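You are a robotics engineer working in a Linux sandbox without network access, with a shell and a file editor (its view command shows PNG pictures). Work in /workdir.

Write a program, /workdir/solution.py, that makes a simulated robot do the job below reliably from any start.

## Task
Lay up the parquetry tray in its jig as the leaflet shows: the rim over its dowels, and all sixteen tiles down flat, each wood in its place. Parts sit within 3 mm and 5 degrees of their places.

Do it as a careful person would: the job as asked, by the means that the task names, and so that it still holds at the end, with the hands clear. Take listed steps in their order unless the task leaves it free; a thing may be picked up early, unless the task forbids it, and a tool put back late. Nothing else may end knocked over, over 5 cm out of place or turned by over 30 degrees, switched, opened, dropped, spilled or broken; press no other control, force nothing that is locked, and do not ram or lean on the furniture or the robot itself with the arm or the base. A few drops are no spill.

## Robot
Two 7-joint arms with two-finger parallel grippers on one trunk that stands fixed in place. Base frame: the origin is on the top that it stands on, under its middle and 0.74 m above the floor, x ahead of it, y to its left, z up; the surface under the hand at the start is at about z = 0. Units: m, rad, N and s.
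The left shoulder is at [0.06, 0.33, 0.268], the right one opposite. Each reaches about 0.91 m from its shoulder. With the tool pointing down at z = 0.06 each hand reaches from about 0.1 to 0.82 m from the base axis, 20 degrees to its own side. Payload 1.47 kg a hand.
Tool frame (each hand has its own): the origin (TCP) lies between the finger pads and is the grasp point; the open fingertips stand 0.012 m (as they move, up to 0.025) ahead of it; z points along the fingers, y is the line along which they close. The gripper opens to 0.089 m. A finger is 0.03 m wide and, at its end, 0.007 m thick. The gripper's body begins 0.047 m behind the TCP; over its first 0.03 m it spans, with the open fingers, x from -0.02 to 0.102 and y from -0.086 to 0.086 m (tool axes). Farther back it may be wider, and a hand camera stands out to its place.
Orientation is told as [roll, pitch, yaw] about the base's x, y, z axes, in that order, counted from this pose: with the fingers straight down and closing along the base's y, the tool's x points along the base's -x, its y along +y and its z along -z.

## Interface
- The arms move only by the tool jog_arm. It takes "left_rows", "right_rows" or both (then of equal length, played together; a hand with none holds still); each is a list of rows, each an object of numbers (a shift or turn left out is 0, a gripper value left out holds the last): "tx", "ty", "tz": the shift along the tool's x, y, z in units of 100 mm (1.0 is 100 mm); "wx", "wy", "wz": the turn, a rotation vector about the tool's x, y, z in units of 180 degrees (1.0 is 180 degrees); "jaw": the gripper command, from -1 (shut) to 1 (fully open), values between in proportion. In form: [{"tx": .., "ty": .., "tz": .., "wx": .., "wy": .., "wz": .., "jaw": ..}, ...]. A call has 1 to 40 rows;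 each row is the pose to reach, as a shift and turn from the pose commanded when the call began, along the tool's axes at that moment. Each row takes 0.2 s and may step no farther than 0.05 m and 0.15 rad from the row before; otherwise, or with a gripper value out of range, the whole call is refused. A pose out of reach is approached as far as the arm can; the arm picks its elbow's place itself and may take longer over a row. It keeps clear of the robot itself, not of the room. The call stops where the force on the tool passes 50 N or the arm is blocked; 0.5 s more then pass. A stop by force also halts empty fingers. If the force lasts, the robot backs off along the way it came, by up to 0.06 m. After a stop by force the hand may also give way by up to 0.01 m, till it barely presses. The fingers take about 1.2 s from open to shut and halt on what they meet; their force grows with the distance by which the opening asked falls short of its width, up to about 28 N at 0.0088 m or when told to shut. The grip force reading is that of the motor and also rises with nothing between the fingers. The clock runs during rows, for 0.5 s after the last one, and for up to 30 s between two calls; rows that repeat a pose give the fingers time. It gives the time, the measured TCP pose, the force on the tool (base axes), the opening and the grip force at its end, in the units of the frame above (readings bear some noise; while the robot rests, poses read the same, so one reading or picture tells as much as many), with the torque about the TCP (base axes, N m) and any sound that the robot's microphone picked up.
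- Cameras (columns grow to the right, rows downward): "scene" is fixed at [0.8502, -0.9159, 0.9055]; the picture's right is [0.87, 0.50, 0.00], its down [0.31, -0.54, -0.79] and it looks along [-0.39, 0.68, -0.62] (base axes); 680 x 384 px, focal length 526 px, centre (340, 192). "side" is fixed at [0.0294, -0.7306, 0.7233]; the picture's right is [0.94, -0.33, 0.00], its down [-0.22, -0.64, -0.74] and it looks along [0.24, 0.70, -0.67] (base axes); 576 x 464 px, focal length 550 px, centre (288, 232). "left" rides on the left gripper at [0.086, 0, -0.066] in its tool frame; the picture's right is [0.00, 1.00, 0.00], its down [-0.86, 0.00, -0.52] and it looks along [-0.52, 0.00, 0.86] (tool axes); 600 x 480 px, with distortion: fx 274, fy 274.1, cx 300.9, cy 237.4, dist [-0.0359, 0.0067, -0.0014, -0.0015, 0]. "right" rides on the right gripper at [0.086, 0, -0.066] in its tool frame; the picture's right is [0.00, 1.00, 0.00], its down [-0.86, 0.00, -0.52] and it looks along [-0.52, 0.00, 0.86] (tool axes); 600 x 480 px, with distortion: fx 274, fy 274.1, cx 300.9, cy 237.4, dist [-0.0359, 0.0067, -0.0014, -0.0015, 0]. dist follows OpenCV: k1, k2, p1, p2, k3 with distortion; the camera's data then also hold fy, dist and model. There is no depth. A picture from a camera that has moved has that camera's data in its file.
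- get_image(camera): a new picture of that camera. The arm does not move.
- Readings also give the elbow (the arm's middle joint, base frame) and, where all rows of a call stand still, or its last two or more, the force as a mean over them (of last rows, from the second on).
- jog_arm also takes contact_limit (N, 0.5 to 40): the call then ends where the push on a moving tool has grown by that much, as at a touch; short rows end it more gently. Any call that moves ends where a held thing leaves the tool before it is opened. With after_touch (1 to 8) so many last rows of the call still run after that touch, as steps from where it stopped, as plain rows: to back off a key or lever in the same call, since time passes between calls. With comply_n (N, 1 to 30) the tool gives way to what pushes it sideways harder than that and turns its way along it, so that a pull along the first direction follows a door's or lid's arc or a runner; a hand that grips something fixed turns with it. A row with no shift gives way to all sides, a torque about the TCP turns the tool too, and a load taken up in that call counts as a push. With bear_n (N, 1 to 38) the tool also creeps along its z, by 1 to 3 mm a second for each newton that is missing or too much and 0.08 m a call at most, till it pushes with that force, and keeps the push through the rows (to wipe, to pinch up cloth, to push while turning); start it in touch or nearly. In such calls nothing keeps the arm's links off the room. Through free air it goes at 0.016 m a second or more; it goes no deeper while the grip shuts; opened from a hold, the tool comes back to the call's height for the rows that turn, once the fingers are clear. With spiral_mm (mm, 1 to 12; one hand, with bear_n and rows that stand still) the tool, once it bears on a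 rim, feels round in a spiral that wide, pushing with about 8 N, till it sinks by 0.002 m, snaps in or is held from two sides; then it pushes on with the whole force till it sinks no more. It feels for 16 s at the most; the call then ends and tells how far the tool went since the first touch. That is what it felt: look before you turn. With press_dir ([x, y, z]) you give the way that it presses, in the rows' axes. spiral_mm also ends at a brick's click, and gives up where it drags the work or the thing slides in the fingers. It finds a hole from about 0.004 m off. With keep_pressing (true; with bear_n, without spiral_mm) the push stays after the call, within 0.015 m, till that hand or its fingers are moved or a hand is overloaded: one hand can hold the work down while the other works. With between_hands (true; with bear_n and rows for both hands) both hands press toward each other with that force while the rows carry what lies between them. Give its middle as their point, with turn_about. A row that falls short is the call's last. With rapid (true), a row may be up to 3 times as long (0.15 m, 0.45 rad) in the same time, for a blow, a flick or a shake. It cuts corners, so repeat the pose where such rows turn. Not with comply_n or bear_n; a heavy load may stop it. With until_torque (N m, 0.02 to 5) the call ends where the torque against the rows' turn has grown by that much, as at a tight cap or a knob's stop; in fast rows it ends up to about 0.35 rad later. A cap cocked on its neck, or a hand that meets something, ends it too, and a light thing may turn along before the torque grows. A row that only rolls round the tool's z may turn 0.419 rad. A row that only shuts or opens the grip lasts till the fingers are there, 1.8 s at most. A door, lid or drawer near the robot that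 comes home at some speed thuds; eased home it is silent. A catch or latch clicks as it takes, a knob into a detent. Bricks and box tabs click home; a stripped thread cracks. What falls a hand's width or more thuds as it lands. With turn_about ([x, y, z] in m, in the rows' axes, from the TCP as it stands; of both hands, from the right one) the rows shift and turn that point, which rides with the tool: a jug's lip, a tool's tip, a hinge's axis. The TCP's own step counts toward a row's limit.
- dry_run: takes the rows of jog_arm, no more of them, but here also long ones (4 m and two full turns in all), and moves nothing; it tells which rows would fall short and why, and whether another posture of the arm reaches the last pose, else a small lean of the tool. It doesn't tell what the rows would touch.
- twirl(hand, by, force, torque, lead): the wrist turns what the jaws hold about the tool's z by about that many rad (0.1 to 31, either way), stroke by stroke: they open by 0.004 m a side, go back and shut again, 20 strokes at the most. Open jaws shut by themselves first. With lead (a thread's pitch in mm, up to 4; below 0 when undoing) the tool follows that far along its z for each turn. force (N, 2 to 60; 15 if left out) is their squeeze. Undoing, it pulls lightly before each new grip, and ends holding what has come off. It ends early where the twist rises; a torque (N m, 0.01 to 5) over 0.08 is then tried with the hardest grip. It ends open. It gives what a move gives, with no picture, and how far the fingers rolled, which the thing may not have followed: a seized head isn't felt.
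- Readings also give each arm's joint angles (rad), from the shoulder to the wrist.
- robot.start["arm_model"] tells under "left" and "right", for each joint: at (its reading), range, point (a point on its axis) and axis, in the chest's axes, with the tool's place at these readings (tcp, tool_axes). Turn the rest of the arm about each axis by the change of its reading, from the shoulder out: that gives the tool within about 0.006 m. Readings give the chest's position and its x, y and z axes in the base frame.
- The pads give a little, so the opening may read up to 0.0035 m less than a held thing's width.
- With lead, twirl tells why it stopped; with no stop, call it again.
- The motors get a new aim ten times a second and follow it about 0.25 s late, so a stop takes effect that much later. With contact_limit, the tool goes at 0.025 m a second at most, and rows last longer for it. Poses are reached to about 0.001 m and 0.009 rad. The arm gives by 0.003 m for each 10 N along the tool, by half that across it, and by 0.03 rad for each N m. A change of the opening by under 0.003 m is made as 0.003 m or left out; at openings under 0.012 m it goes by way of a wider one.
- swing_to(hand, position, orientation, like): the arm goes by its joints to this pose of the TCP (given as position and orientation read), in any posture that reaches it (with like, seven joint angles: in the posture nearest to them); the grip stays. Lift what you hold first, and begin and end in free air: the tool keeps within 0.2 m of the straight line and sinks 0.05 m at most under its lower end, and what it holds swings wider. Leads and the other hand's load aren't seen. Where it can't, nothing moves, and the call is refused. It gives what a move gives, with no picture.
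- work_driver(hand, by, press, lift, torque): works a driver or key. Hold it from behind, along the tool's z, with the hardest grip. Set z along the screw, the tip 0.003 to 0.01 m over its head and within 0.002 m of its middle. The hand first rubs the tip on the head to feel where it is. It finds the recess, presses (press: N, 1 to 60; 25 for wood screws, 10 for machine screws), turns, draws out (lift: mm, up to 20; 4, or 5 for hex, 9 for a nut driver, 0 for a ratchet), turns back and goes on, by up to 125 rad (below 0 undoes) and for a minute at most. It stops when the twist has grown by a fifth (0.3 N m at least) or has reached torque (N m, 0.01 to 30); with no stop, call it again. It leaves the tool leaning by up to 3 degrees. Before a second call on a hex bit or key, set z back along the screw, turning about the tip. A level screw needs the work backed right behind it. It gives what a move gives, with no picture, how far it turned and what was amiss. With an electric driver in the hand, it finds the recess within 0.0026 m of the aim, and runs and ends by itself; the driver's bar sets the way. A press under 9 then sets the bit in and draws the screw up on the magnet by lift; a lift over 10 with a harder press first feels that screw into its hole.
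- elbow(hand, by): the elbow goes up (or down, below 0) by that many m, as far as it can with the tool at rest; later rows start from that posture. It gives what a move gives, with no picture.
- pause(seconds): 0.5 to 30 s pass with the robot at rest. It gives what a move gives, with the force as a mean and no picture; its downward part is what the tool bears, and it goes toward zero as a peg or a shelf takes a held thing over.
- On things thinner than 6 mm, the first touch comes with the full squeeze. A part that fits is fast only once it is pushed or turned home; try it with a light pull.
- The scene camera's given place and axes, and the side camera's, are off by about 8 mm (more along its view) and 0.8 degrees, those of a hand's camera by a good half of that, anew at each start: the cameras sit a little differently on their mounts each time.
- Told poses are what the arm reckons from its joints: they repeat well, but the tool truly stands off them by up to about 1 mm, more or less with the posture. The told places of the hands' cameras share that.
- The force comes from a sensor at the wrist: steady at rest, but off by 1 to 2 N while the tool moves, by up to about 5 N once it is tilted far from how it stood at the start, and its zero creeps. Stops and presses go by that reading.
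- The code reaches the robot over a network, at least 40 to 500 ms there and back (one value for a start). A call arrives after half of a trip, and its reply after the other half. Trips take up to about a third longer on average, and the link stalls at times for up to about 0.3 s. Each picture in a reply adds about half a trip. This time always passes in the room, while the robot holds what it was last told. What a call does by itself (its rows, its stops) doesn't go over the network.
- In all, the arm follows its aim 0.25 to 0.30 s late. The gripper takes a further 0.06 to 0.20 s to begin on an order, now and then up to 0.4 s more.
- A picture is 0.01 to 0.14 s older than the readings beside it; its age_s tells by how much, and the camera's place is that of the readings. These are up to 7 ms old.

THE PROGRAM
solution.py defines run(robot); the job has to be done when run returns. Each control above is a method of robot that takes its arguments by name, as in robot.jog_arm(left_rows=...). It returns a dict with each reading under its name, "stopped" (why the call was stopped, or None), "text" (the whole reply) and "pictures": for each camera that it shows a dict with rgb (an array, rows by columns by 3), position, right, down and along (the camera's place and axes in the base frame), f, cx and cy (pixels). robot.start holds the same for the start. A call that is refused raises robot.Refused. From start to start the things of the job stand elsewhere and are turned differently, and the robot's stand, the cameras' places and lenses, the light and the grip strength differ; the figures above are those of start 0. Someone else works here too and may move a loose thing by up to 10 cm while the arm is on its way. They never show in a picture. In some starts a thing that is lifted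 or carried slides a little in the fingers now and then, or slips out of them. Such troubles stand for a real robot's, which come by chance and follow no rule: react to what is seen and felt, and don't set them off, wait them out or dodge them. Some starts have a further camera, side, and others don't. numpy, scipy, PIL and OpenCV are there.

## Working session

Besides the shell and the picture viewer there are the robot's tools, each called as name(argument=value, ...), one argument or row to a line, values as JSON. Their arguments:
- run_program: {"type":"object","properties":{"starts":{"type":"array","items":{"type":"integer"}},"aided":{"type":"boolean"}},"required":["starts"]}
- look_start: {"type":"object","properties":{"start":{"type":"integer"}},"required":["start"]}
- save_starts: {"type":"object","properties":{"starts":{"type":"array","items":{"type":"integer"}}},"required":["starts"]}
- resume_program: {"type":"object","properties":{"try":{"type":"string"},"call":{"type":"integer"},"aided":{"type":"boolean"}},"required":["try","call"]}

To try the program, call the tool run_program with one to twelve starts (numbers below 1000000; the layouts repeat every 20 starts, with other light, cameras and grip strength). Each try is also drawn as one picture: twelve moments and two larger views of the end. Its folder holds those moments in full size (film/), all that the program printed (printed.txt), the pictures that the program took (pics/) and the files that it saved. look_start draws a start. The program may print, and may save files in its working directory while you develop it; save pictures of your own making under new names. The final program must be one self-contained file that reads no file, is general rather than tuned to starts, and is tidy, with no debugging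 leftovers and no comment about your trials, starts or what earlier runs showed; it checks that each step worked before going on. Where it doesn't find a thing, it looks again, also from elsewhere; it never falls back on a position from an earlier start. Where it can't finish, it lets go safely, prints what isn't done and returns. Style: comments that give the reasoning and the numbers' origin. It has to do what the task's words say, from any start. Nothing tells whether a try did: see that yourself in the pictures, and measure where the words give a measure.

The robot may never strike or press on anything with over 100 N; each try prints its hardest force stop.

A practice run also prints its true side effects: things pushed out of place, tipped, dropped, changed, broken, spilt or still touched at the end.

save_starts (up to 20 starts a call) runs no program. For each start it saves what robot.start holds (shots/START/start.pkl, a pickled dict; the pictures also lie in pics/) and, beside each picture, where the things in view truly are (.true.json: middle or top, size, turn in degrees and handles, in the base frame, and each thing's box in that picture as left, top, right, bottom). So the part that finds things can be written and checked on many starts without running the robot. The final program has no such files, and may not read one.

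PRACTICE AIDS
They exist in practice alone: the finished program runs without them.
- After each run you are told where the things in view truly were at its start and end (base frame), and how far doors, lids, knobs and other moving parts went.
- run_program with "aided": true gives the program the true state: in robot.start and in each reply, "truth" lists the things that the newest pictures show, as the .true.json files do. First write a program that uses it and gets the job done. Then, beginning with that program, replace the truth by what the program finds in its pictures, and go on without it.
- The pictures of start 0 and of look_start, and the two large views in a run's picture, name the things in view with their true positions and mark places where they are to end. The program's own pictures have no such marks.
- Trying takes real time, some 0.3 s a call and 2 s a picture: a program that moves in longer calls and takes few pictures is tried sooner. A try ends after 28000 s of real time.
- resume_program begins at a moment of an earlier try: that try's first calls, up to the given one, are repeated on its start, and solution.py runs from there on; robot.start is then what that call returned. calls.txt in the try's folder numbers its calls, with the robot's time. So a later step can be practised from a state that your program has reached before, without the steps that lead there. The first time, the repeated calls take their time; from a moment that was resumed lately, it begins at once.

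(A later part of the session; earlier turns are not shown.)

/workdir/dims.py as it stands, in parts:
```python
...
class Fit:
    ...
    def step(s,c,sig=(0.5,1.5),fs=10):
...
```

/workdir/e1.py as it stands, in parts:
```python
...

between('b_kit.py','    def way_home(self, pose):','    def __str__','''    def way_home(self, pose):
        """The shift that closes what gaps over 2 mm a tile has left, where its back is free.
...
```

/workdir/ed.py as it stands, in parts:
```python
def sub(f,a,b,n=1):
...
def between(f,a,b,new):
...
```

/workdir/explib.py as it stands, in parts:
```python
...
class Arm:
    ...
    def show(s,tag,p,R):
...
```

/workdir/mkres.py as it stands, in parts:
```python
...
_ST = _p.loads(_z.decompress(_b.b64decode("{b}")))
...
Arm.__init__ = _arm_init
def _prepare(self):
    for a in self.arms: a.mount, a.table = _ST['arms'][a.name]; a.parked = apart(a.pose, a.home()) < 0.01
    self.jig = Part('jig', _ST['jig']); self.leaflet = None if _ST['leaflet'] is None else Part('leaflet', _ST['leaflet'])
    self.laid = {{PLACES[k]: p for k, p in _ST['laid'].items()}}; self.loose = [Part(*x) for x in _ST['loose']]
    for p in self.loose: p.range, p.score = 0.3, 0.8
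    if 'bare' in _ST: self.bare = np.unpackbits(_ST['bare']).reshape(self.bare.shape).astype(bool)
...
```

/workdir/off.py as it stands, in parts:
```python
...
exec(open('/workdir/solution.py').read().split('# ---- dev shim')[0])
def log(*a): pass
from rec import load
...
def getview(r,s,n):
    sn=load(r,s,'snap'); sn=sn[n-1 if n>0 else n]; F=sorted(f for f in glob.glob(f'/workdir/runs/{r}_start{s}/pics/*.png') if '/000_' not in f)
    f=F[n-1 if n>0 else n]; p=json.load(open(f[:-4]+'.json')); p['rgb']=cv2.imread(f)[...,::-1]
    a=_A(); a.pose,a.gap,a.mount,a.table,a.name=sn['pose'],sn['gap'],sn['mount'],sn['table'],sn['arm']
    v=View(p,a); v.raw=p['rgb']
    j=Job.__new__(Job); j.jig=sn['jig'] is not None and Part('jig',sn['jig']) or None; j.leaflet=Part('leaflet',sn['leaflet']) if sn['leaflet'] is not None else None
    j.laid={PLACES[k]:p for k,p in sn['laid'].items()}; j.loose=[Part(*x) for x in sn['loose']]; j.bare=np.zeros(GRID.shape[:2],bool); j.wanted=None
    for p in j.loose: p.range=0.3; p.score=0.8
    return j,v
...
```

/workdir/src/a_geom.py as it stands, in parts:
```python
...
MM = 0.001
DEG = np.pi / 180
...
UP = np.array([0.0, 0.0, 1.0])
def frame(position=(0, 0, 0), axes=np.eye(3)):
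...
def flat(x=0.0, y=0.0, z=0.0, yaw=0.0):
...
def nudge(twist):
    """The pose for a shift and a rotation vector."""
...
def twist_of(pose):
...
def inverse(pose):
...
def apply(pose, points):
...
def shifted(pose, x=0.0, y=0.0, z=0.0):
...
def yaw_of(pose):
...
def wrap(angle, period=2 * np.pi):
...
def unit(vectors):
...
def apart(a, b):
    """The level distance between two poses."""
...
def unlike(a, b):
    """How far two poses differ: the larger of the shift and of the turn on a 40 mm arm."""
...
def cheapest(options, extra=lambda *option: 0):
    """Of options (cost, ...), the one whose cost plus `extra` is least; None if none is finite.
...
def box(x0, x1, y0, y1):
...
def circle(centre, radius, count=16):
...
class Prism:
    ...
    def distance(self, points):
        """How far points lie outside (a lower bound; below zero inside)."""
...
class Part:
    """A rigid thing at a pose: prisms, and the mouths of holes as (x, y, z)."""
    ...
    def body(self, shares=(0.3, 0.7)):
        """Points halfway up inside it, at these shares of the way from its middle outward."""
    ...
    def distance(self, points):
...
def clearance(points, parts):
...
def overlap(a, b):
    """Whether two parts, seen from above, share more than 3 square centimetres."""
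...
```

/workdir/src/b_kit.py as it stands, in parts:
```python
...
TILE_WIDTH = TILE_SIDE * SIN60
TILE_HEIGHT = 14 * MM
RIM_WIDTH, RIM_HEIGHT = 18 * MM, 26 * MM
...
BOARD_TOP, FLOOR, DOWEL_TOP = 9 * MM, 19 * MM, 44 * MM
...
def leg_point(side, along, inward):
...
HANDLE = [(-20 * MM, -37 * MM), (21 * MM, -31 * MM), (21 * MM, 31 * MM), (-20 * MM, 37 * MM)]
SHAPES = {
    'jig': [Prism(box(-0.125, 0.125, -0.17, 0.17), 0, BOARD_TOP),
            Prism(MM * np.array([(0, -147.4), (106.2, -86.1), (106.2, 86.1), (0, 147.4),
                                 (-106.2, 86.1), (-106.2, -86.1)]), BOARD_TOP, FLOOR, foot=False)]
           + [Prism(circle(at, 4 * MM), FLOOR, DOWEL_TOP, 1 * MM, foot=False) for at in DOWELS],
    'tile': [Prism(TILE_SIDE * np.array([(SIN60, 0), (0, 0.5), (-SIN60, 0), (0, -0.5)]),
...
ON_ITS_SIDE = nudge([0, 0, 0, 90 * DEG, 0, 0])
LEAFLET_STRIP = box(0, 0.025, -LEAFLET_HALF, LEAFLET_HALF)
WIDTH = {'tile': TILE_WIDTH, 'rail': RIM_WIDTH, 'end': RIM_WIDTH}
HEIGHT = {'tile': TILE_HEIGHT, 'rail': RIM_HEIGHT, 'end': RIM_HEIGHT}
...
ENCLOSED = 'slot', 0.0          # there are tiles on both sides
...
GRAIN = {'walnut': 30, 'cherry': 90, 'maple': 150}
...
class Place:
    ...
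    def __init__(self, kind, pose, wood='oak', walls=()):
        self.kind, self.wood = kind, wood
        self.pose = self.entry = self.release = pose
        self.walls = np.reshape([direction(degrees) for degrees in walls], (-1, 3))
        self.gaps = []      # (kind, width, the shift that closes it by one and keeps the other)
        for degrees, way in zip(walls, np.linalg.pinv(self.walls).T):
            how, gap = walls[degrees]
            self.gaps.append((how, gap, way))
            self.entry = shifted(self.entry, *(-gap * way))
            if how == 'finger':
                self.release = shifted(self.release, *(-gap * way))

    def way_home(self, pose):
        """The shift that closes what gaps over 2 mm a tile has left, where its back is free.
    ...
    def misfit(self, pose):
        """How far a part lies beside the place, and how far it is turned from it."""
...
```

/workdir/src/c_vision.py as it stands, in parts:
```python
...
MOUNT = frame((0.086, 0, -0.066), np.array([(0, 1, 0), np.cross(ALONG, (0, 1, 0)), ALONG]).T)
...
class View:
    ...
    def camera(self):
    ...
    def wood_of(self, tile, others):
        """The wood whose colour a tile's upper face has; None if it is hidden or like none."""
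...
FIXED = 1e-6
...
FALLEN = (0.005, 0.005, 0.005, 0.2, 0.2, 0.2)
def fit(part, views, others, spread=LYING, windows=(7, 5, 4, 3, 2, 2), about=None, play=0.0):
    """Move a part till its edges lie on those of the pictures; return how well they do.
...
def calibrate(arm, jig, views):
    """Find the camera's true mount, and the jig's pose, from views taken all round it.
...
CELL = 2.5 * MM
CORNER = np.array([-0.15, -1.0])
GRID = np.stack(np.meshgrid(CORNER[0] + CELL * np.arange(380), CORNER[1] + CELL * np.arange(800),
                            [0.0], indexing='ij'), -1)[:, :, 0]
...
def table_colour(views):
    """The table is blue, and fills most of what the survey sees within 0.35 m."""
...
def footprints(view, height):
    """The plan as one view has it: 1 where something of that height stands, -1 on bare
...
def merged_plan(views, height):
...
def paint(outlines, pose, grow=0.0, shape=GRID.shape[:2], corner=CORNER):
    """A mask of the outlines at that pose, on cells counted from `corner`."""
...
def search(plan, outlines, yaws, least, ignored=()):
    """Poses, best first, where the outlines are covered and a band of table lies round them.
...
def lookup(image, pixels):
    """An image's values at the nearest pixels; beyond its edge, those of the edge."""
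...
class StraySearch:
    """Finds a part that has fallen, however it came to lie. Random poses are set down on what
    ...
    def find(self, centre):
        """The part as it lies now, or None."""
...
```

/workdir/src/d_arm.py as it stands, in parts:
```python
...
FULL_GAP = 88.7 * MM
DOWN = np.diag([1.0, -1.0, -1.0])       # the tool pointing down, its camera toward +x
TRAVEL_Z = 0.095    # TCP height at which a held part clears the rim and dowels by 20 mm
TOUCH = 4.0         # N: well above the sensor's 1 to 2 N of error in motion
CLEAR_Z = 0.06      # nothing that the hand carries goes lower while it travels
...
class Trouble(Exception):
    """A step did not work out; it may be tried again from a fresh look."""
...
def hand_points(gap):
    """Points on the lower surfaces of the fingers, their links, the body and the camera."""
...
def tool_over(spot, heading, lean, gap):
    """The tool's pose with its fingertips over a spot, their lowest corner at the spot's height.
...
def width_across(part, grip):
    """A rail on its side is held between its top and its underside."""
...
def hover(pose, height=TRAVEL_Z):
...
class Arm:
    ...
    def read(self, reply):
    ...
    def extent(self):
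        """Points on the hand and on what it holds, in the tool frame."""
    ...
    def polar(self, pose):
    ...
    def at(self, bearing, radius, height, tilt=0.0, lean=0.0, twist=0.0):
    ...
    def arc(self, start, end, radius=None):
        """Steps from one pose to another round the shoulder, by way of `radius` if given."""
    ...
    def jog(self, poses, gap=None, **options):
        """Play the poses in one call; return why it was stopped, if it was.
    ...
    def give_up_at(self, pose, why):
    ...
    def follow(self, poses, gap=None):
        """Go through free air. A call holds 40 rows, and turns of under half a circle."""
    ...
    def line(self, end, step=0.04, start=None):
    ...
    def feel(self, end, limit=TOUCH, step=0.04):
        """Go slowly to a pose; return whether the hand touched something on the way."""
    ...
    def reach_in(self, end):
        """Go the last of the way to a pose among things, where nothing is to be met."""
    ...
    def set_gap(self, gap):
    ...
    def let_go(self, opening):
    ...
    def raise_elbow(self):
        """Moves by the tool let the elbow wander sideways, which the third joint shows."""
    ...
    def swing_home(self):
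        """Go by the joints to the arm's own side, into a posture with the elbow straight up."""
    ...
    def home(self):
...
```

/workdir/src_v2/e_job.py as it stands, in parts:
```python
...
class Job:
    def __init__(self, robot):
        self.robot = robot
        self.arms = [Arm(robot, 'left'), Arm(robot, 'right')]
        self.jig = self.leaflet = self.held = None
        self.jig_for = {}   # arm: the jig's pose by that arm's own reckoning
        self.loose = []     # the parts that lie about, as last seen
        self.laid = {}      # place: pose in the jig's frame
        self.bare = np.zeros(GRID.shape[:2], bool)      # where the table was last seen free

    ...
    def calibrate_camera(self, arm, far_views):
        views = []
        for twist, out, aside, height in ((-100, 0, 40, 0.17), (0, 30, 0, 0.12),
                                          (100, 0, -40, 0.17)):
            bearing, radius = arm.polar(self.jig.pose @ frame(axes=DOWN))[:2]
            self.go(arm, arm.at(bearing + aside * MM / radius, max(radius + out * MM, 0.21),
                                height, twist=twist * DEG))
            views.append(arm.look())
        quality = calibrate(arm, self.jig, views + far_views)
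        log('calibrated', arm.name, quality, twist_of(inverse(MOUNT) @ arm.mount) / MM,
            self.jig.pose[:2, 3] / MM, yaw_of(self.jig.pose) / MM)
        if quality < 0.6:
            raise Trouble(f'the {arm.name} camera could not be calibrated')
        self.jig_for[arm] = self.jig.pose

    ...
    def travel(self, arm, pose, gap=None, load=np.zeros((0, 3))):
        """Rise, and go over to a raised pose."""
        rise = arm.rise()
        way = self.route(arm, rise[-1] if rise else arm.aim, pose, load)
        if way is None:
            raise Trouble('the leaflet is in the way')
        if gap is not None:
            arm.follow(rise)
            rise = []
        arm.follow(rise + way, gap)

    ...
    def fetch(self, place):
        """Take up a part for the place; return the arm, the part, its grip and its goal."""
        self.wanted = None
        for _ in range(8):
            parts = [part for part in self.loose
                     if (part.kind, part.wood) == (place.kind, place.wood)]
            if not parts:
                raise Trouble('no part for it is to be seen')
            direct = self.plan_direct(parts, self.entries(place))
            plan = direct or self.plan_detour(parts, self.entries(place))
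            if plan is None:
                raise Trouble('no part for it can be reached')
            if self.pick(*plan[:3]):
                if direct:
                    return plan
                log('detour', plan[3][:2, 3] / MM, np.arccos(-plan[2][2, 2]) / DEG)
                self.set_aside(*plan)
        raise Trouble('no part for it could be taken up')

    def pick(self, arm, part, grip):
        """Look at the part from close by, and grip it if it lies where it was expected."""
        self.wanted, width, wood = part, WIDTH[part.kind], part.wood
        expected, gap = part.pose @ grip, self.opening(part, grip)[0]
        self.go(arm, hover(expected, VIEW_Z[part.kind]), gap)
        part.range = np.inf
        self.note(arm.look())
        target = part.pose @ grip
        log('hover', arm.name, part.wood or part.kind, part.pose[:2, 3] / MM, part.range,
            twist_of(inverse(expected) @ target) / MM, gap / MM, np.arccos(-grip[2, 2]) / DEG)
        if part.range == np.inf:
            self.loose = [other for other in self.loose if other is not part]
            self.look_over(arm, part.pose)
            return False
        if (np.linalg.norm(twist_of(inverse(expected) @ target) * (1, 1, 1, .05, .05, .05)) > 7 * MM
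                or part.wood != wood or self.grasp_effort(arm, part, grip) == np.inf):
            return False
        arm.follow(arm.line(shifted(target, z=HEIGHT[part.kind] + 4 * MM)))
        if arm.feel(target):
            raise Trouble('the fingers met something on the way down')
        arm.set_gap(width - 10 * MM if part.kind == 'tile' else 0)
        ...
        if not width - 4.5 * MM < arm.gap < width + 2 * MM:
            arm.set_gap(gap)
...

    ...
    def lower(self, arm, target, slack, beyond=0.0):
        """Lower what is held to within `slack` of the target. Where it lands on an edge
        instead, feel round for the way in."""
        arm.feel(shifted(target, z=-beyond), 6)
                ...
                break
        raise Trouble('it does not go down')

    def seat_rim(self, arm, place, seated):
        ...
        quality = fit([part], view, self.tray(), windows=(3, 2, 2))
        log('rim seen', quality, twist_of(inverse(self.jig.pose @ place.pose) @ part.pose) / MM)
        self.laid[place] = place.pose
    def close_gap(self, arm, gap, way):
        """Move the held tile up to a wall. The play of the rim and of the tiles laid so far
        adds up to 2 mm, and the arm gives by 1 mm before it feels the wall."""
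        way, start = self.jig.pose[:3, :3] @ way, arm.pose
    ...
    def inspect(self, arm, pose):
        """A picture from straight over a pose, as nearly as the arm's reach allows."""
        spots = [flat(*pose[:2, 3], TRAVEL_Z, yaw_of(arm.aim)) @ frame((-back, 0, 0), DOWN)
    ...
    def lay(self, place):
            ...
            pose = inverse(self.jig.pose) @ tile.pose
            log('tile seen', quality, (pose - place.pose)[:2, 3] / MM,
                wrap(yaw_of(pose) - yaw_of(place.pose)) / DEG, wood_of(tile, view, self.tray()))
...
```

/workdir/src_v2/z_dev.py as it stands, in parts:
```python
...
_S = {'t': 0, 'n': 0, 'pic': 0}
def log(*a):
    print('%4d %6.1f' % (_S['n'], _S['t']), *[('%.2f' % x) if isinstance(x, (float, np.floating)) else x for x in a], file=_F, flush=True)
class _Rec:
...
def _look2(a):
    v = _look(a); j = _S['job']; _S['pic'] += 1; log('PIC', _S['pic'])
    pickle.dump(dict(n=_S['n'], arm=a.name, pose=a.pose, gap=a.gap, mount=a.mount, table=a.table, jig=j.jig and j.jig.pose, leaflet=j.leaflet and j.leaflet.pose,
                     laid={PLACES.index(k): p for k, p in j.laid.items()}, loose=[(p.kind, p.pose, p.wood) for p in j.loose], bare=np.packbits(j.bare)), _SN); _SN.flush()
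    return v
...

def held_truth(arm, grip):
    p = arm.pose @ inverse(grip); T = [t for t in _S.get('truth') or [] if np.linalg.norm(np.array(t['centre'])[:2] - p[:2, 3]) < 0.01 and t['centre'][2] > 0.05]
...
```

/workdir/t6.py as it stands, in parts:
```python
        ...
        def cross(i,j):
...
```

```bash
cd /workdir; cat > src/e_scene.py <<'E'
# ------------------------------------------------------------------------- what is where

class Scene:
    def __init__(self):
        self.jig = self.leaflet = None
        self.loose = []     # the parts that lie about, as last seen
        self.laid = []      # the places that are filled
        self.bare = np.zeros(GRID.shape[:2], bool)      # where the table was last seen free

    def tray(self):
        """The parts laid so far, in the base frame."""
        return [Part(place.kind, self.jig.pose @ place.pose, place.wood) for place in self.laid]

    def things(self, but=None):
        parts = [self.jig, self.leaflet] + self.tray() + self.loose
        return [part for part in parts if part is not None and part is not but]

    def like(self, model):
        """The loose parts of the same kind and wood as a part or a place."""
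        return [part for part in self.loose if (part.kind, part.wood) == (model.kind, model.wood)]

    def short_of(self, model):
        return len(self.like(model)) < sum((place.kind, place.wood) == (model.kind, model.wood)
                                           for place in PLACES if place not in self.laid)

    def forget(self, part):
        self.loose = [other for other in self.loose if other is not part]

    def find_jig(self, plan):
        found = search(plan, SHAPES['jig'][0].outline[None], np.arange(-90, 90, 2) * DEG, 0.55)
        if not found:
            raise Trouble('the jig is not to be seen')
        self.jig = Part('jig', found[0][1])

    def find_leaflet(self, plan, margin):
        """The leaflet stands behind the jig; it is taken as nearer than seen, by the margin."""
        yaws = yaw_of(self.jig.pose) + np.arange(-40, 41) * DEG
        behind = box(0.025, 0.05, -0.3, 0.3)
        found = [pose for _, pose in search(plan, [LEAFLET_STRIP], yaws, 0.55, [behind])
                 if 0.17 < apply(inverse(self.jig.pose), pose[:3, 3])[0] < 0.45]
        if found:
            self.leaflet = Part('leaflet', found[0] @ flat(-margin) @ ON_ITS_SIDE)

    def clear_of_leaflet(self, points):
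        return self.leaflet is None or self.leaflet.distance(points) > 0

    def spot_parts(self, view, plans):
        """The parts that a picture shows lying flat on the table."""
        matches = []
        for kind, yaws, ignored in (('end', np.arange(0, 360, 4), [HANDLE]),
                                    ('rail', np.arange(0, 180, 3), []),
                                    ('tile', np.arange(0, 180, 6), [])):
            if any(place.kind == kind and place not in self.laid for place in PLACES):
                outlines = [prism.outline for prism in SHAPES[kind]]
                matches += [(score, Part(kind, pose, 'oak')) for score, pose in
                            search(plans[HEIGHT[kind]], outlines, yaws * DEG, 0.62, ignored)]
        strays, parts = [part for part in self.loose if part.astray], []
        for score, part in sorted(matches, key=lambda match: -match[0]):
            part.score = score
            if not any(overlap(part, other) for other in strays + parts):
                parts.append(part)
        others, seen = [self.jig] + self.tray() + strays + parts, []
        for part in parts:
            # The outline hardly tells which way a rail's mitres face, nor just where it ends
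            # if another lies in line with it; its edges do.
            starts = [flat(along * MM, yaw=turn) for along in (0, 8, -8, 16, -16)
                      for turn in (0, np.pi)] if part.kind == 'rail' else [flat()]
            fits = []
            for part.pose in [part.pose @ start for start in starts]:
                fits.append((fit(part, [view], others), part.pose))
            quality, part.pose = max(fits, key=lambda result: result[0])
            part.range = np.linalg.norm(view.camera[:3, 3] - part.pose[:3, 3])
            if part.kind == 'tile':
                part.wood = view.wood_of(part, others)
            log("  look", part.wood, part.kind, part.pose[:2, 3] / MM, yaw_of(part.pose) / DEG, part.score, quality)
            if quality > 0.72 and (part.kind != 'tile' or part.wood in GRAIN):
                seen.append(part)
        return seen

    def note(self, view):
        """Bring the list of parts that lie flat on the table up to date with a picture."""
        jig = paint(self.jig.outlines[:1], self.jig.pose, 3 * MM)
        plans = {height: footprints(view, height) * ~jig for height in set(HEIGHT.values())}
        known = abs(plans[TILE_HEIGHT]) > 0.5
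        self.bare[known] = plans[TILE_HEIGHT][known] < 0
        seen = self.spot_parts(view, plans)
        for old in [part for part in self.loose if not part.astray]:
            twin = next((part for part in seen if part.kind == old.kind and overlap(part, old)),
                        None)
            if twin:
                seen.remove(twin)
                if twin.range < old.range or apart(twin.pose, old.pose) > 8 * MM:
                    vars(old).update(vars(twin))
            elif np.mean(plans[HEIGHT[old.kind]][paint(old.outlines, old.pose)] < -0.5) > 0.35:
                self.forget(old)
        for part in seen:
            rivals = [old for old in self.loose if overlap(part, old)]
            if all(part.score > old.score for old in rivals):
                self.loose = [old for old in self.loose if old not in rivals] + [part]

    def free_spots(self, part):
        """Poses on the bare table that leave the fingers 22 mm of room round the part."""
        bare = self.bare.copy()
        for other in self.loose:
            bare &= ~paint(other.outlines, other.pose)
        room = cv2.distanceTransform(bare.astype(np.uint8), cv2.DIST_L2, 3) * CELL
        points = np.vstack([part.corners, part.body((0, 0.3, 0.7))])
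        spots = []
        for x, y, _ in GRID[::16, ::16][room[::16, ::16] > 0.04]:
            for yaw in np.arange(0, 360, 45) * DEG if 0.15 < x < 0.6 else ():
                pose = flat(x, y, 0, yaw)
                if lookup(room, (apply(pose, points)[:, 1::-1] - CORNER[::-1]) / CELL).min() > 0.022:
                    spots.append(pose)
        return spots


# ------------------------------------------------------------------------------ planning

APPROACH_ROOM = 14 * MM     # how much wider than a part the fingers open to go round it,
TIGHT_ROOM = 6 * MM         # at the least, where other things stand near,
RELEASE_ROOM = 4 * MM       # and to let a tile go in the tray
FINGER = 7 * MM             # a fingertip's thickness
# How high over a part's lower face the fingertips hold it. A tile is held by its upper 6 mm, so
# that it can sink between its neighbours till the fingertips are 2.5 mm over them.
TIPS, DEEP_TIPS = 8 * MM, 2.5 * MM
RELEASE_HEIGHT = TILE_HEIGHT + 2.5 * MM - TIPS
LEANS = np.arange(-35, 36, 5) * DEG
# Two hands hold a rail this far to each side of its middle, so that their bodies pass.
HANDOVER_ALONG = 55 * MM


def grips_of(kind, leans=(0,), tips=TIPS):
    """(cost, tool pose on the part) for each way to hold it across two parallel faces."""
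    if kind == 'tile':
        spots = [(abs(along) / 0.01, along * np.cos(side), along * np.sin(side), side)
                 for side in (30 * DEG, -30 * DEG) for along in MM * np.array([0, 11, -11])]
    elif kind == 'rail':
        spots = [(abs(along) / 0.02, along, 0, 0) for along in MM * np.array([0, 25, -25, 55, -55])]
    else:
        spots = [(0, *leg_point(side, 62 * MM, RIM_WIDTH / 2), side * 120 * DEG)
                 for side in (1, -1)]
    return [(cost + 3 * abs(lean), tool_over((x, y, tips), heading + flip, lean, WIDTH[kind]))
            for (cost, x, y, heading), flip, lean in itertools.product(spots, (0, np.pi), leans)]


class Planner:
    """Chooses arms, grips and poses. A plan is (cost, arm, part, grip, the part's goal)."""

    def __init__(self, scene, arms):
        self.scene, self.arms = scene, arms
        self.favourite = None   # the part last looked at closely, which is not lightly given up

    def entries(self, place):
        """(cost, grip, the part's pose) for each way to lower a part into its place.
        The hand leans only for a place that it can hardly reach upright."""
        jig, found = self.scene.jig.pose, []
        rim = [part for part in self.scene.tray() if part.kind != 'tile']
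        fingers = hand_points(WIDTH[place.kind] + RELEASE_ROOM)
        for leans in ((0,), np.array([8, -8, 15, -15, 21, -21]) * DEG):
            for cost, grip in grips_of(place.kind, leans):
                if place.kind != 'tile':
                    found.append((cost, grip, jig @ place.pose))
                    continue
                for turn in (0, np.pi):
                    poses = [jig @ shifted(pose, z=RELEASE_HEIGHT) @ flat(yaw=turn)
                             for pose in (place.entry, place.release)]
                    if all(clearance(apply(pose @ grip, fingers), rim) > MM for pose in poses):
                        found.append((cost, grip, poses[0]))
            if any(arm.effort(goal @ grip) < 2.5 for arm in self.arms for _, grip, goal in found):
                break
        return found

    def opening(self, part, grip):
        """The fingers' opening to go round a part with, and the room then left outside them.
        Near other things, the room is shared between their inner and outer faces."""
        others, extra = self.scene.things(but=part), APPROACH_ROOM
        for _ in range(2):
            gap = round(width_across(part, grip) + extra, 4)
            fingers = apply(part.pose @ grip, hand_points(gap))
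            room = clearance(fingers, others) if fingers[:, 2].min() > 1.5 * MM else 0
            if room > extra / 2:
                break
            extra = max(room + extra / 2, TIGHT_ROOM)
        return gap, room

    def reaching(self, arm, part, grip):
        """How awkward it is for an arm to get to a part and hold it that way."""
        return (arm.effort(part.pose @ grip, width_across(part, grip) + APPROACH_ROOM)
                + 0.5 * arm.parked + (part is not self.favourite))

    def crowding(self, arm, part, grip, goal=None):
        """How cramped the hand is there; infinite where it has no room."""
        room = self.opening(part, grip)[1]
        return max(6 * MM - room, 0) / (2 * MM) if room > 1 * MM else np.inf

    def direct(self, parts, entries):
        """A plan to lay one of the parts with a single grip."""
        ends = [(cost + arm.effort(goal @ grip), arm, grip, goal)
                for arm in self.arms for cost, grip, goal in entries]
        return cheapest([(cost + self.reaching(arm, part, grip), arm, part, grip, goal)
                         for cost, arm, grip, goal in ends if cost < np.inf for part in parts],
                        self.crowding)

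    def waysides(self, part, entries):
        """(cost, pose) for free spots from which the part could be laid, the best 300."""
        ends = sorted(((cost + arm.effort(goal @ grip), arm, grip)
                       for arm in self.arms for cost, grip, goal in entries),
                      key=lambda end: end[0])[:4]
        spots = [(min(cost + arm.effort(spot @ grip) for cost, arm, grip in ends)
                  + 3 * apart(spot, part.pose), spot) for spot in self.scene.free_spots(part)]
        return sorted(spots, key=lambda spot: spot[0])[:300]

    def wayside_for(self, arm, part, grip, spots):
        """The best of those spots for this grip, as (cost, pose)."""
        hand, others = hand_points(WIDTH[part.kind] + APPROACH_ROOM), self.scene.things(but=part)

        def effort(spot):
            effort = arm.effort(spot @ grip)
            room = clearance(apply(spot @ grip, hand), others) if effort < np.inf else 0
            return effort if room > 4 * MM else np.inf
        return cheapest(spots, effort) or (np.inf, None)

    def detour(self, parts, spots):
        """A plan to move one of the parts to a free spot. The hand may lean for that, and hold
        the part low down, which takes it nearer to the arm's own base."""
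        kind = parts[0].kind
        grips = grips_of(kind, LEANS, DEEP_TIPS) + [
            (cost + 1, grip) for cost, grip in grips_of(kind, LEANS[4:-4])]

        def onward(arm, part, grip):
            crowding = self.crowding(arm, part, grip)
            if crowding == np.inf:
                return crowding
            return crowding + self.wayside_for(arm, part, grip, spots)[0] - spots[0][0]
        plan = cheapest([(cost + self.reaching(arm, part, grip), arm, part, grip)
                         for arm in self.arms for part in parts for cost, grip in grips], onward)
        return plan and (*plan, self.wayside_for(*plan[1:], spots)[1])

    def handover(self, rail):
        """A plan to hold a rail that lies on its side up to the other hand, and that hand's grip.
        The rail is rolled by 45 degrees, so that each hand comes from its own side."""
        side, options = np.sign(rail.pose[2, 1]), []
        lying = nudge([0, -side * RIM_WIDTH / 2, RIM_HEIGHT / 2, -side * np.pi / 2, 0, 0])
        for (giver, taker), along, flip, other_flip, lean in itertools.product(
                (self.arms, self.arms[::-1]), (HANDOVER_ALONG, -HANDOVER_ALONG), (0, np.pi),
                (0, np.pi), LEANS[3:-3:2]):
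            give = lying @ tool_over((along, 0, DEEP_TIPS), flip, lean, RIM_HEIGHT)
            take = tool_over((-along, 0, TIPS), other_flip, 0, RIM_WIDTH)
            for heading in np.arange(0, 360, 20) * DEG:
                meeting = flat(0.32, 0, 0.14, heading) @ nudge([0, 0, 0, side * np.pi / 4, 0, 0])
                outward = -giver.side * (meeting @ give)[1, 2]
                if outward > 0.4:
                    cost = (giver.effort(meeting @ give) + taker.effort(meeting @ take)
                            + self.reaching(giver, rail, give) + 6 * abs(lean) - 5 * outward)
                    options.append((cost, giver, rail, give, meeting, take))
        return cheapest(options, lambda giver, rail, give, *_: self.crowding(giver, rail, give))

    def stroke(self, part, poses, way):
        """(cost, arm, pose): the best of the (cost, pose) from which the shut fingers can go
        that way, meeting nothing but the part."""
        others = self.scene.things(but=part)

        def hindrance(arm, pose):
            points = np.vstack([apply(shifted(pose, *(share * way)), hand_points(0))
                                for share in (0, 0.5, 1)])
            return 0 if clearance(points, others) > 1 * MM else np.inf
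        return cheapest([(cost + max(arm.effort(pose, 0), arm.effort(shifted(pose, *way), 0))
                          + 2 * arm.parked + abs(wrap(yaw_of(pose) - yaw_of(arm.aim))) / 2,
                          arm, pose) for cost, pose in poses for arm in self.arms], hindrance)

    def push(self, tile, way):
        """A stroke with the outside of the shut fingers, starting 3 mm behind a tile."""
        poses = []
        for normal in tile.prisms[0].normals[:4] @ tile.pose[:3, :3].T:
            facing, along = -normal @ unit(way), np.cross(UP, normal)
            if facing < 0.45:
                continue
            # Pushed on the line through its middle, the tile doesn't turn.
            spot = (tile.pose[:3, 3] - unit(way) * (TILE_WIDTH / 2 + 3 * MM) / facing
                    + normal * FINGER + 8.5 * MM * UP)
            for aside, flip, lean in itertools.product(MM * np.array([0, 6, -6, 12, -12]),
                                                       (0, np.pi), LEANS[1::3]):
                heading = np.arctan2(along[1], along[0]) + flip
                poses.append((abs(aside) / 0.006 + 3 * (1 - facing) + 8 * abs(lean),
                              tool_over(spot + aside * along, heading, lean, 0)))
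        return self.stroke(tile, poses, way + 3 * MM * unit(way))

    def touch(self, part, way=np.zeros(3)):
        """A stroke with the shut fingertips on top of a part."""
        spot = apply(part.pose, part.body((0,))[0])
        spot[2] = min(spot[2] + HEIGHT[part.kind] / 2 / max(part.pose[2, 2], 0.1),
                      apply(part.pose, part.corners)[:, 2].max() + part.prisms[0].rounding)
        return self.stroke(part, [(3 * lean, tool_over(spot, heading, lean, 0))
                                  for heading in np.arange(0, 360, 15) * DEG
                                  for lean in LEANS[LEANS >= 0]], way)

    def drag(self, parts):
        """(cost, part, way): where to slide a part that no grip gets at, by 50 mm: away from
        the arms' bases and from other things, and rather toward the jig."""
        options = []
        for part, (x, y) in itertools.product(parts, circle((0, 0), 0.05)):
            way, others = np.array([x, y, 0]), self.scene.things(but=part)
            points = apply(part.pose, np.vstack([part.corners, part.body((0.5, 0.9))]))
            points[:, 2] = points[:, 2].max() - 2 * MM
            rooms = [clearance(points + share * way, others) for share in (0.3, 0.6, 1)]
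            end = shifted(part.pose, *way)
            base = min(np.linalg.norm(end[:2, 3] - arm.shoulder) for arm in self.arms)
            options.append((sum(max(8 * MM - room, 0) for room in rooms) / (6 * MM)
                            + max(0.2 - base, 0) / 0.01 + 10 * apart(end, self.scene.jig.pose),
                            part, way))
        return cheapest(options, lambda part, way: (self.touch(part, way) or [np.inf])[0])


E
cat > src/f_job.py <<'E'
# ------------------------------------------------------------------------------- the job

ATTEMPTS = 8    # for each place
VIEW_Z = {'tile': TRAVEL_Z, 'rail': 0.17, 'end': 0.17}      # from where a whole part is in view


class Job:
    def __init__(self, robot):
        self.arms = [Arm(robot, 'left'), Arm(robot, 'right')]
        self.scene = Scene()
        self.plan = Planner(self.scene, self.arms)
        self.jig_for = {}       # arm: the jig's pose by that arm's own reckoning
        self.handled = None     # the part to look for if something goes wrong
        self.surveys = 0

    # ---- moving about

    def travel(self, arm, pose, gap=None):
        """Rise, and go over to a raised pose, clear of the parts and of the leaflet."""
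        points = arm.extent()

        def lifted(pose):
            return shifted(pose, z=max(CLEAR_Z - apply(pose, points)[:, 2].min(), 0))
        start = lifted(hover(arm.aim))
        for radius in (None, 0.42, 0.3):
            way = [lifted(step) for step in arm.arc(start, pose, radius)]
            if all(self.scene.clear_of_leaflet(apply(step, points)) for step in way):
                break
        else:
            arm.give_up_at(pose, 'the leaflet is in the way')
        rise = arm.rise(start[2, 3])
        if gap is not None:
            arm.follow(rise)
            rise = []
        arm.follow(rise + way, gap)
        arm.raise_elbow()

    def park(self, arm):
        if not arm.parked:
            self.travel(arm, arm.home())
            if abs(arm.joints[2]) > 0.25:
                arm.swing_home()
            arm.parked = True

    def go(self, arm, pose, gap=None):
        """Travel, once the other arm is out of the way."""
        for other in self.arms:
            if other is not arm:
                self.park(other)
        if arm in self.jig_for:
            self.scene.jig.pose = self.jig_for[arm]
        self.travel(arm, pose, gap)

    # ---- looking

    def look_round(self, arm, centre, height):
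        """Pictures of a spot from its two sides and from beyond it, as reach allows."""
        bearing, radius = arm.polar(frame(centre[:3, 3], DOWN))[:2]
        views = []
        for twist, out, aside, share in ((-100, 0, 0.04, 1), (0, 0.03, 0, 0.72), (100, 0, -0.04, 1)):
            options = []
            for farther, beside in itertools.product(np.arange(-8, 9) * 0.03, np.arange(-3, 4) * 0.04):
                reach = max(radius + out + farther, 0.15)
                pose = arm.at(bearing + (aside + beside) / reach, reach, height * share,
                              twist=twist * DEG)
                if self.scene.clear_of_leaflet(apply(shifted(pose, z=-0.02), arm.extent())):
                    options.append((np.hypot(farther, beside) / 0.02 + arm.effort(pose), pose))
            for _, pose in filter(None, [cheapest(options)]):
                self.go(arm, pose, FULL_GAP)
                views.append(arm.look())
        if not views:
            raise Trouble('there is nowhere to look from')
        return views

    def nearer_arm(self, pose):
        return min(self.arms, key=lambda arm: 0.05 * arm.parked
                   + abs(np.linalg.norm(pose[:2, 3] - arm.shoulder) - 0.35))

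    def survey(self):
        """Find everything from three high viewpoints for each arm (other ones each time that
        this is tried), and calibrate the hand cameras on the jig."""
        scene, shift = self.scene, (0, 10, -10)[self.surveys % 3]
        self.surveys += 1
        for arm in self.arms:
            arm.follow(arm.rise(0.35))
        for arm in self.arms:
            arm.swing_home()
        views = {arm: [] for arm in self.arms}
        for arm in self.arms:
            for bearing in np.array([65, 10, -45]) + shift:
                self.go(arm, arm.at(arm.side * bearing * DEG, 0.3, 0.37, lean=-20 * DEG), FULL_GAP)
                views[arm].append(arm.look())
            arm.table = table_colour(views[arm])
        every = sum(views.values(), [])
        plan = merged_plan(every, BOARD_TOP)
        scene.find_jig(plan)
        scene.find_leaflet(plan, 12 * MM)
        for arm in self.arms[::-1]:
            quality = calibrate(arm, scene.jig, self.look_round(arm, scene.jig.pose, 0.17) + views[arm])
            log('calibrated', arm.name, quality, twist_of(inverse(MOUNT) @ arm.mount) / MM, scene.jig.pose[:2, 3] / MM, yaw_of(scene.jig.pose) / MM)
            if quality < 0.6:
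                raise Trouble(f'the {arm.name} camera could not be calibrated')
            self.jig_for[arm] = scene.jig.pose
        scene.find_leaflet(merged_plan(every, BOARD_TOP), 2 * MM)
        for view in every:
            scene.note(view)
        log('loose', ''.join(sorted((part.wood if part.kind == 'tile' else part.kind)[0] for part in scene.loose)), scene.leaflet and (scene.leaflet.pose[:2, 3], round(yaw_of(scene.leaflet.pose) / DEG)))

    def hunt(self, lost):
        """Look for a part round where it was last known to be, then all over the table."""
        scene = self.scene
        scene.forget(lost)
        for centre in [lost.pose] + [scene.jig.pose @ flat(0, y) for y in (0, .28, -.28, .52, -.52)]:
            views = self.look_round(self.nearer_arm(centre), centre, 0.22)
            part = StraySearch(lost, views, scene.things()).find(centre)
            log('hunt', lost.wood, lost.kind, centre[:2, 3] / MM, part and (part.pose[:3, 3] / MM, round(yaw_of(part.pose) / DEG), round(part.tilt / DEG)))
            if part:
                if not part.astray:
                    part.pose = flat(*part.pose[:2, 3], yaw=yaw_of(part.pose))
                scene.loose.append(part)
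            for view in views:
                scene.note(view)
            if not scene.short_of(lost):
                return

    def inspect(self, arm, pose):
        """A picture from straight over a pose, as nearly as the arm's reach allows."""
        spots = [flat(*pose[:2, 3], TRAVEL_Z, yaw_of(arm.aim)) @ frame((-back, 0, 0), DOWN)
                 for back in (0.045, 0.02, 0)]
        self.go(arm, next((spot for spot in spots if arm.effort(spot) < 3), hover(arm.aim)))
        return arm.look()

    # ---- taking up and putting down

    def pick(self, arm, part, grip):
        """Look at the part from close by, and grip it if it lies where it was expected."""
        self.handled = self.plan.favourite = part
        expected, wood = part.pose @ grip, part.wood
        self.go(arm, hover(expected, VIEW_Z[part.kind] + part.pose[2, 3]),
                self.plan.opening(part, grip)[0])
        view = arm.look()
        if part.astray:
            seen = fit(part, [view], self.scene.things(), np.divide(FALLEN, 15), (3, 2, 2)) > 0.45
        else:
            part.range = np.inf
            self.scene.note(view)
            seen = part.range < np.inf
        target = part.pose @ grip
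        log('hover', arm.name, part.wood if part.kind == 'tile' else part.kind, part.pose[:2, 3] / MM, seen, twist_of(inverse(expected) @ target) / MM, arm.gap / MM, np.arccos(-grip[2, 2]) / DEG)
        if not seen:
            raise Trouble('it no longer lies where it was seen')
        if (unlike(expected, target) > 6 * MM or part.wood != wood
                or self.plan.crowding(arm, part, grip) == np.inf):
            return False
        # The fingers come down along the faces that they are to hold, however those slant.
        back = unit(UP - target[2, 1] * target[:3, 1])
        above = shifted(target, *((HEIGHT[part.kind] + 4 * MM) / back[2] * back))
        arm.follow(arm.line(above))
        arm.reach_in(target)
        arm.take(part, grip, part.pose)
        self.scene.forget(part)
        arm.follow(arm.line(above) if part.astray else [])
        return True

    def carry(self, arm, goal):
        """Bring the held part over its goal, and see there how it sits in the fingers.
        Returns the picture, and whether the part is to be made out in it."""
        part, grip = arm.held[:2]
        self.go(arm, hover(goal @ grip))
        view, gripped = arm.look(), part.pose
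        quality = fit(part, [view], (), (3 * MM, 0.3 * MM, 3 * MM, 0.01, 0.1, 5e-3),
                      (8, 6, 4, 3, 2, 2), arm.pose, 0.7 * part.prisms[0].rounding)
        slide = np.linalg.norm(apply(part.pose, part.corners) - apply(gripped, part.corners), axis=1)
        log('in hand', quality, slide.max() / MM, twist_of(inverse(arm.pose) @ part.pose @ grip) / MM)
        if slide.max() < (1.5 * MM if part.kind == 'tile' else 2.5 * MM) or quality < 0.6:
            # It hasn't slid. The look before gripping tells best how a tile sits; that at a
            # rim part was from farther off, and is improved on along the part.
            part.pose = gripped
            if part.kind != 'tile':
                fit(part, [view], (), (2 * MM, 0.3 * MM, 0.1 * MM, 1e-3, 1e-3, 5e-3), (4, 3, 2, 2),
                    arm.pose)
        arm.held = arm.held._replace(grip=inverse(part.pose) @ arm.pose)
        return view, quality > 0.6

    def put_down(self, arm, spot):
        self.carry(arm, spot)
        part, grip, _, _, opening = arm.held
        arm.follow(arm.line(shifted(spot @ grip, z=RIM_HEIGHT + 4 * MM)))
        arm.feel(shifted(spot @ grip, z=-1.5 * MM))
        arm.let_go(opening)
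        part.pose, part.range = spot, np.inf
        self.scene.loose.append(part)
        arm.follow(arm.rise())

    def hand_over(self, giver, meeting, grip, spots):
        """Pass a rail that lay on its side to the other hand, which stands it up on the table."""
        taker, rail = self.arms[giver is self.arms[0]], giver.held.part
        _, spot = self.plan.wayside_for(taker, rail, grip, spots)
        if not self.carry(giver, meeting)[1] or spot is None:
            raise Trouble('the rail cannot be passed on')
        target, back = rail.pose @ grip, frame((0, 0, -0.05))
        self.travel(taker, target @ back @ back, RIM_WIDTH + 2 * APPROACH_ROOM)
        taker.follow(taker.line(target @ frame((0, 0, -0.03))))
        taker.reach_in(target)
        taker.take(rail, grip, spot)
        giver.let_go(RIM_HEIGHT + 2 * APPROACH_ROOM)
        giver.follow(giver.line(giver.aim @ back @ back))
        self.put_down(taker, spot)

    def touch(self, part, way=np.zeros(3), limit=TOUCH):
        """Set the shut fingertips on a part; return the arm, and how high the part stood."""
        stroke = self.plan.touch(part, way)
        if stroke is None:
            raise Trouble('the fingers cannot get at it')
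        _, arm, pose = stroke
        self.go(arm, hover(pose), 0)
        if arm.gap > 3 * MM:
            arm.set_gap(0)
        arm.follow(arm.line(shifted(pose, z=12 * MM)))
        if not arm.feel(shifted(pose, z=-8 * MM), limit, 4 * MM):
            raise Trouble('there is nothing under the fingers')
        log('touch', (arm.pose - pose)[2, 3] / MM, arm.force)
        return arm, (arm.pose - pose)[2, 3]

    def drag(self, parts):
        """Slide a part that no grip gets at, with the fingertips; they hold if they go slowly."""
        plan = self.plan.drag(parts)
        if plan is None:
            raise Trouble('no part for it can be reached')
        _, part, way = plan
        self.handled = part
        log('drag', part.pose[:3, 3] / MM, way / MM)
        arm, _ = self.touch(part, way)
        arm.jog([arm.aim] * 3 + arm.line(shifted(arm.aim, *way), 1.5 * MM), bear_n=5)
        self.hunt(part)

    def bring_within_reach(self, parts, entries):
        """Move one of the parts to where it lies flat and free, and can be laid from."""
        spots, fallen = self.plan.waysides(parts[0], entries), parts[0].on_its_side
        plan = spots and (self.plan.handover(parts[0]) if fallen else self.plan.detour(parts, spots))
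        if not plan:
            return self.drag(parts)
        _, arm, part, grip, goal = plan[:5]
        log('detour', goal[:3, 3] / MM, np.arccos(-grip[2, 2]) / DEG)
        if self.pick(arm, part, grip):
            if fallen:
                self.hand_over(arm, goal, plan[5], spots)
            else:
                self.put_down(arm, goal)

    def fetch(self, place):
        """Take up a part for the place; return the arm and the part's goal. A part that has
        fallen is dealt with first, as it may be in the way."""
        for _ in range(8):
            parts, entries = self.scene.like(place), self.plan.entries(place)
            strays = [part for part in parts if part.astray]
            if not parts:
                self.handled = Part(place.kind, self.scene.jig.pose, place.wood)
                raise Trouble('no part for it is to be seen')
            plan = None if strays else self.plan.direct(parts, entries)
            if plan is None:
                self.bring_within_reach(strays[:1] or parts, entries)
            elif self.pick(*plan[1:4]):
                return plan[1], plan[4]
        raise Trouble('no part for it could be taken up')

    # ---- laying

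    def lower(self, arm, target, slack, beyond=0.0):
        """Lower what is held to within `slack` of the target. Where it lands on an edge
        instead, feel round for the way in."""
        arm.feel(shifted(target, z=-beyond), 6)
        log('down', arm.touched, (arm.pose[:3, 3] - target[:3, 3]) / MM, arm.force)
        before = np.inf
        while (height := arm.pose[2, 3] - target[2, 3]) > slack:
            if height > before - 1 * MM:
                raise Trouble('it does not go down')
            arm.jog([arm.aim] * 3, bear_n=6, spiral_mm=3)
            log('spiral', (arm.pose[:3, 3] - target[:3, 3]) / MM, arm.force)
            before = height

    def seat_rim(self, arm, place, view):
        """Lower a rail or an end over its dowels. A fresh fit of the jig takes the error of the
        arm's posture out; an end meets the rails' mitres first, so it keeps a little outside."""
        part, grip = arm.held[:2]
        jig = Part('jig', self.scene.jig.pose)
        fit(jig, [view], self.scene.tray() + [part], (1 * MM, 1 * MM, FIXED, FIXED, FIXED, 3e-3),
            (4, 3, 2, 2))
        seated = jig.pose @ place.pose @ flat(0.3 * MM * (place.kind == 'end')) @ grip
        arm.follow(arm.line(shifted(seated, z=RIM_HEIGHT + 4 * MM)))
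        self.lower(arm, seated, 2.5 * MM, 2 * MM)
        arm.let_go(RIM_WIDTH + APPROACH_ROOM)
        arm.follow(arm.rise(0.12))
        part.pose = self.scene.jig.pose @ place.pose
        quality = fit(part, [arm.look()], self.scene.tray(), windows=(3, 2, 2))
        log('rim seen', quality, twist_of(inverse(self.scene.jig.pose @ place.pose) @ part.pose)[[0, 1, 5]] / MM)
        if quality < 0.5 or unlike(part.pose, self.scene.jig.pose @ place.pose) > 4 * MM:
            raise Trouble('it does not sit over its dowels')

    def close_gap(self, arm, gap, way):
        """Move the held tile up to a wall. The play of the rim and of the tiles laid so far
        adds up to 2 mm, and the arm gives by 1 mm before it feels the wall."""
        way = self.scene.jig.pose[:3, :3] @ way
        log(start=arm.pose)
        arm.feel(shifted(arm.aim, *((gap + 3.5 * MM) * way)), 3, 2 * MM)
        log('close', arm.touched, gap / MM, (arm.pose - log.start)[:3, 3] @ way / (way @ way) / MM, arm.force)
        if not arm.touched:
            arm.follow([shifted(arm.aim, *(-1 * MM * way))])
        return way

    def insert(self, arm, place, goal):
        """Sink the held tile between its neighbours, close the gaps and let it go."""
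        entry = self.scene.jig.pose @ shifted(place.entry, z=RELEASE_HEIGHT)
        entry = frame(entry[:3, 3], goal[:3, :3]) @ arm.held.grip
        arm.follow(arm.line(shifted(entry, z=RIM_HEIGHT - RELEASE_HEIGHT + 4 * MM)))
        for how, gap, way in place.gaps:
            if how == 'guide':
                arm.reach_in(shifted(entry, z=TILE_HEIGHT - RELEASE_HEIGHT + 4 * MM))
                way = self.close_gap(arm, gap, way)
                arm.follow([shifted(arm.aim, *(-0.7 * MM * way))])
                entry = shifted(arm.aim, z=entry[2, 3] - arm.aim[2, 3])
        self.lower(arm, entry, 2.5 * MM)
        if arm.pose[2, 3] < entry[2, 3] - 1.5 * MM:
            arm.follow([shifted(arm.aim, z=1.5 * MM)])
        for how, gap, way in place.gaps:
            if how in ('open', 'slot'):
                self.close_gap(arm, gap, way)
        for how, gap, way in place.gaps:
            if how == 'guide' and place.release is place.pose:
                self.close_gap(arm, 0, way)
        arm.let_go(TILE_WIDTH + RELEASE_ROOM)

    def push(self, arm, start, way):
        """Push a tile along the floor with the outside of the shut fingers, till it stops."""
        above = shifted(start, z=22 * MM)
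        if apart(arm.aim, above) < 0.05 and unlike(frame(axes=arm.aim[:3, :3]),
                                                   frame(axes=above[:3, :3])) < 4 * MM:
            arm.follow(arm.rise(above[2, 3]))
            arm.follow(arm.line(above), 0)
        else:
            self.go(arm, hover(above), 0)
        if arm.gap > 3 * MM:
            arm.set_gap(0)
        arm.follow(arm.line(shifted(start, z=9 * MM)))
        arm.reach_in(start)
        arm.feel(shifted(start, *(way + 9 * MM * unit(way))), TOUCH, 3 * MM)
        log('pushed', arm.touched, ((arm.pose - start)[:3, 3] - way) @ unit(way) / MM - 3, arm.force)
        arm.follow([shifted(arm.aim, *(-3 * MM * unit(way)))])

    def settle(self, arm, place, pose):
        """Push a tile home from that pose in the jig's frame, and make sure that it lies there."""
        scene, tile = self.scene, self.handled
        for look in range(3):
            tile.pose = scene.jig.pose @ pose
            way = scene.jig.pose[:3, :3] @ place.way_home(pose)
            stroke = way.any() and self.plan.push(tile, way)
            if stroke:
                arm = stroke[1]
                self.push(arm, stroke[2], way)
            elif look:
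                break
            view = self.inspect(arm, scene.jig.pose @ place.pose)
            tile.pose = scene.jig.pose @ place.pose
            quality = fit(tile, [view], scene.tray(), windows=(6, 4, 3, 2, 2))
            pose = inverse(scene.jig.pose) @ tile.pose
            log('tile seen', quality, (pose - place.pose)[:2, 3] / MM, wrap(yaw_of(pose) - yaw_of(place.pose)) / DEG, view.wood_of(tile, scene.tray()))
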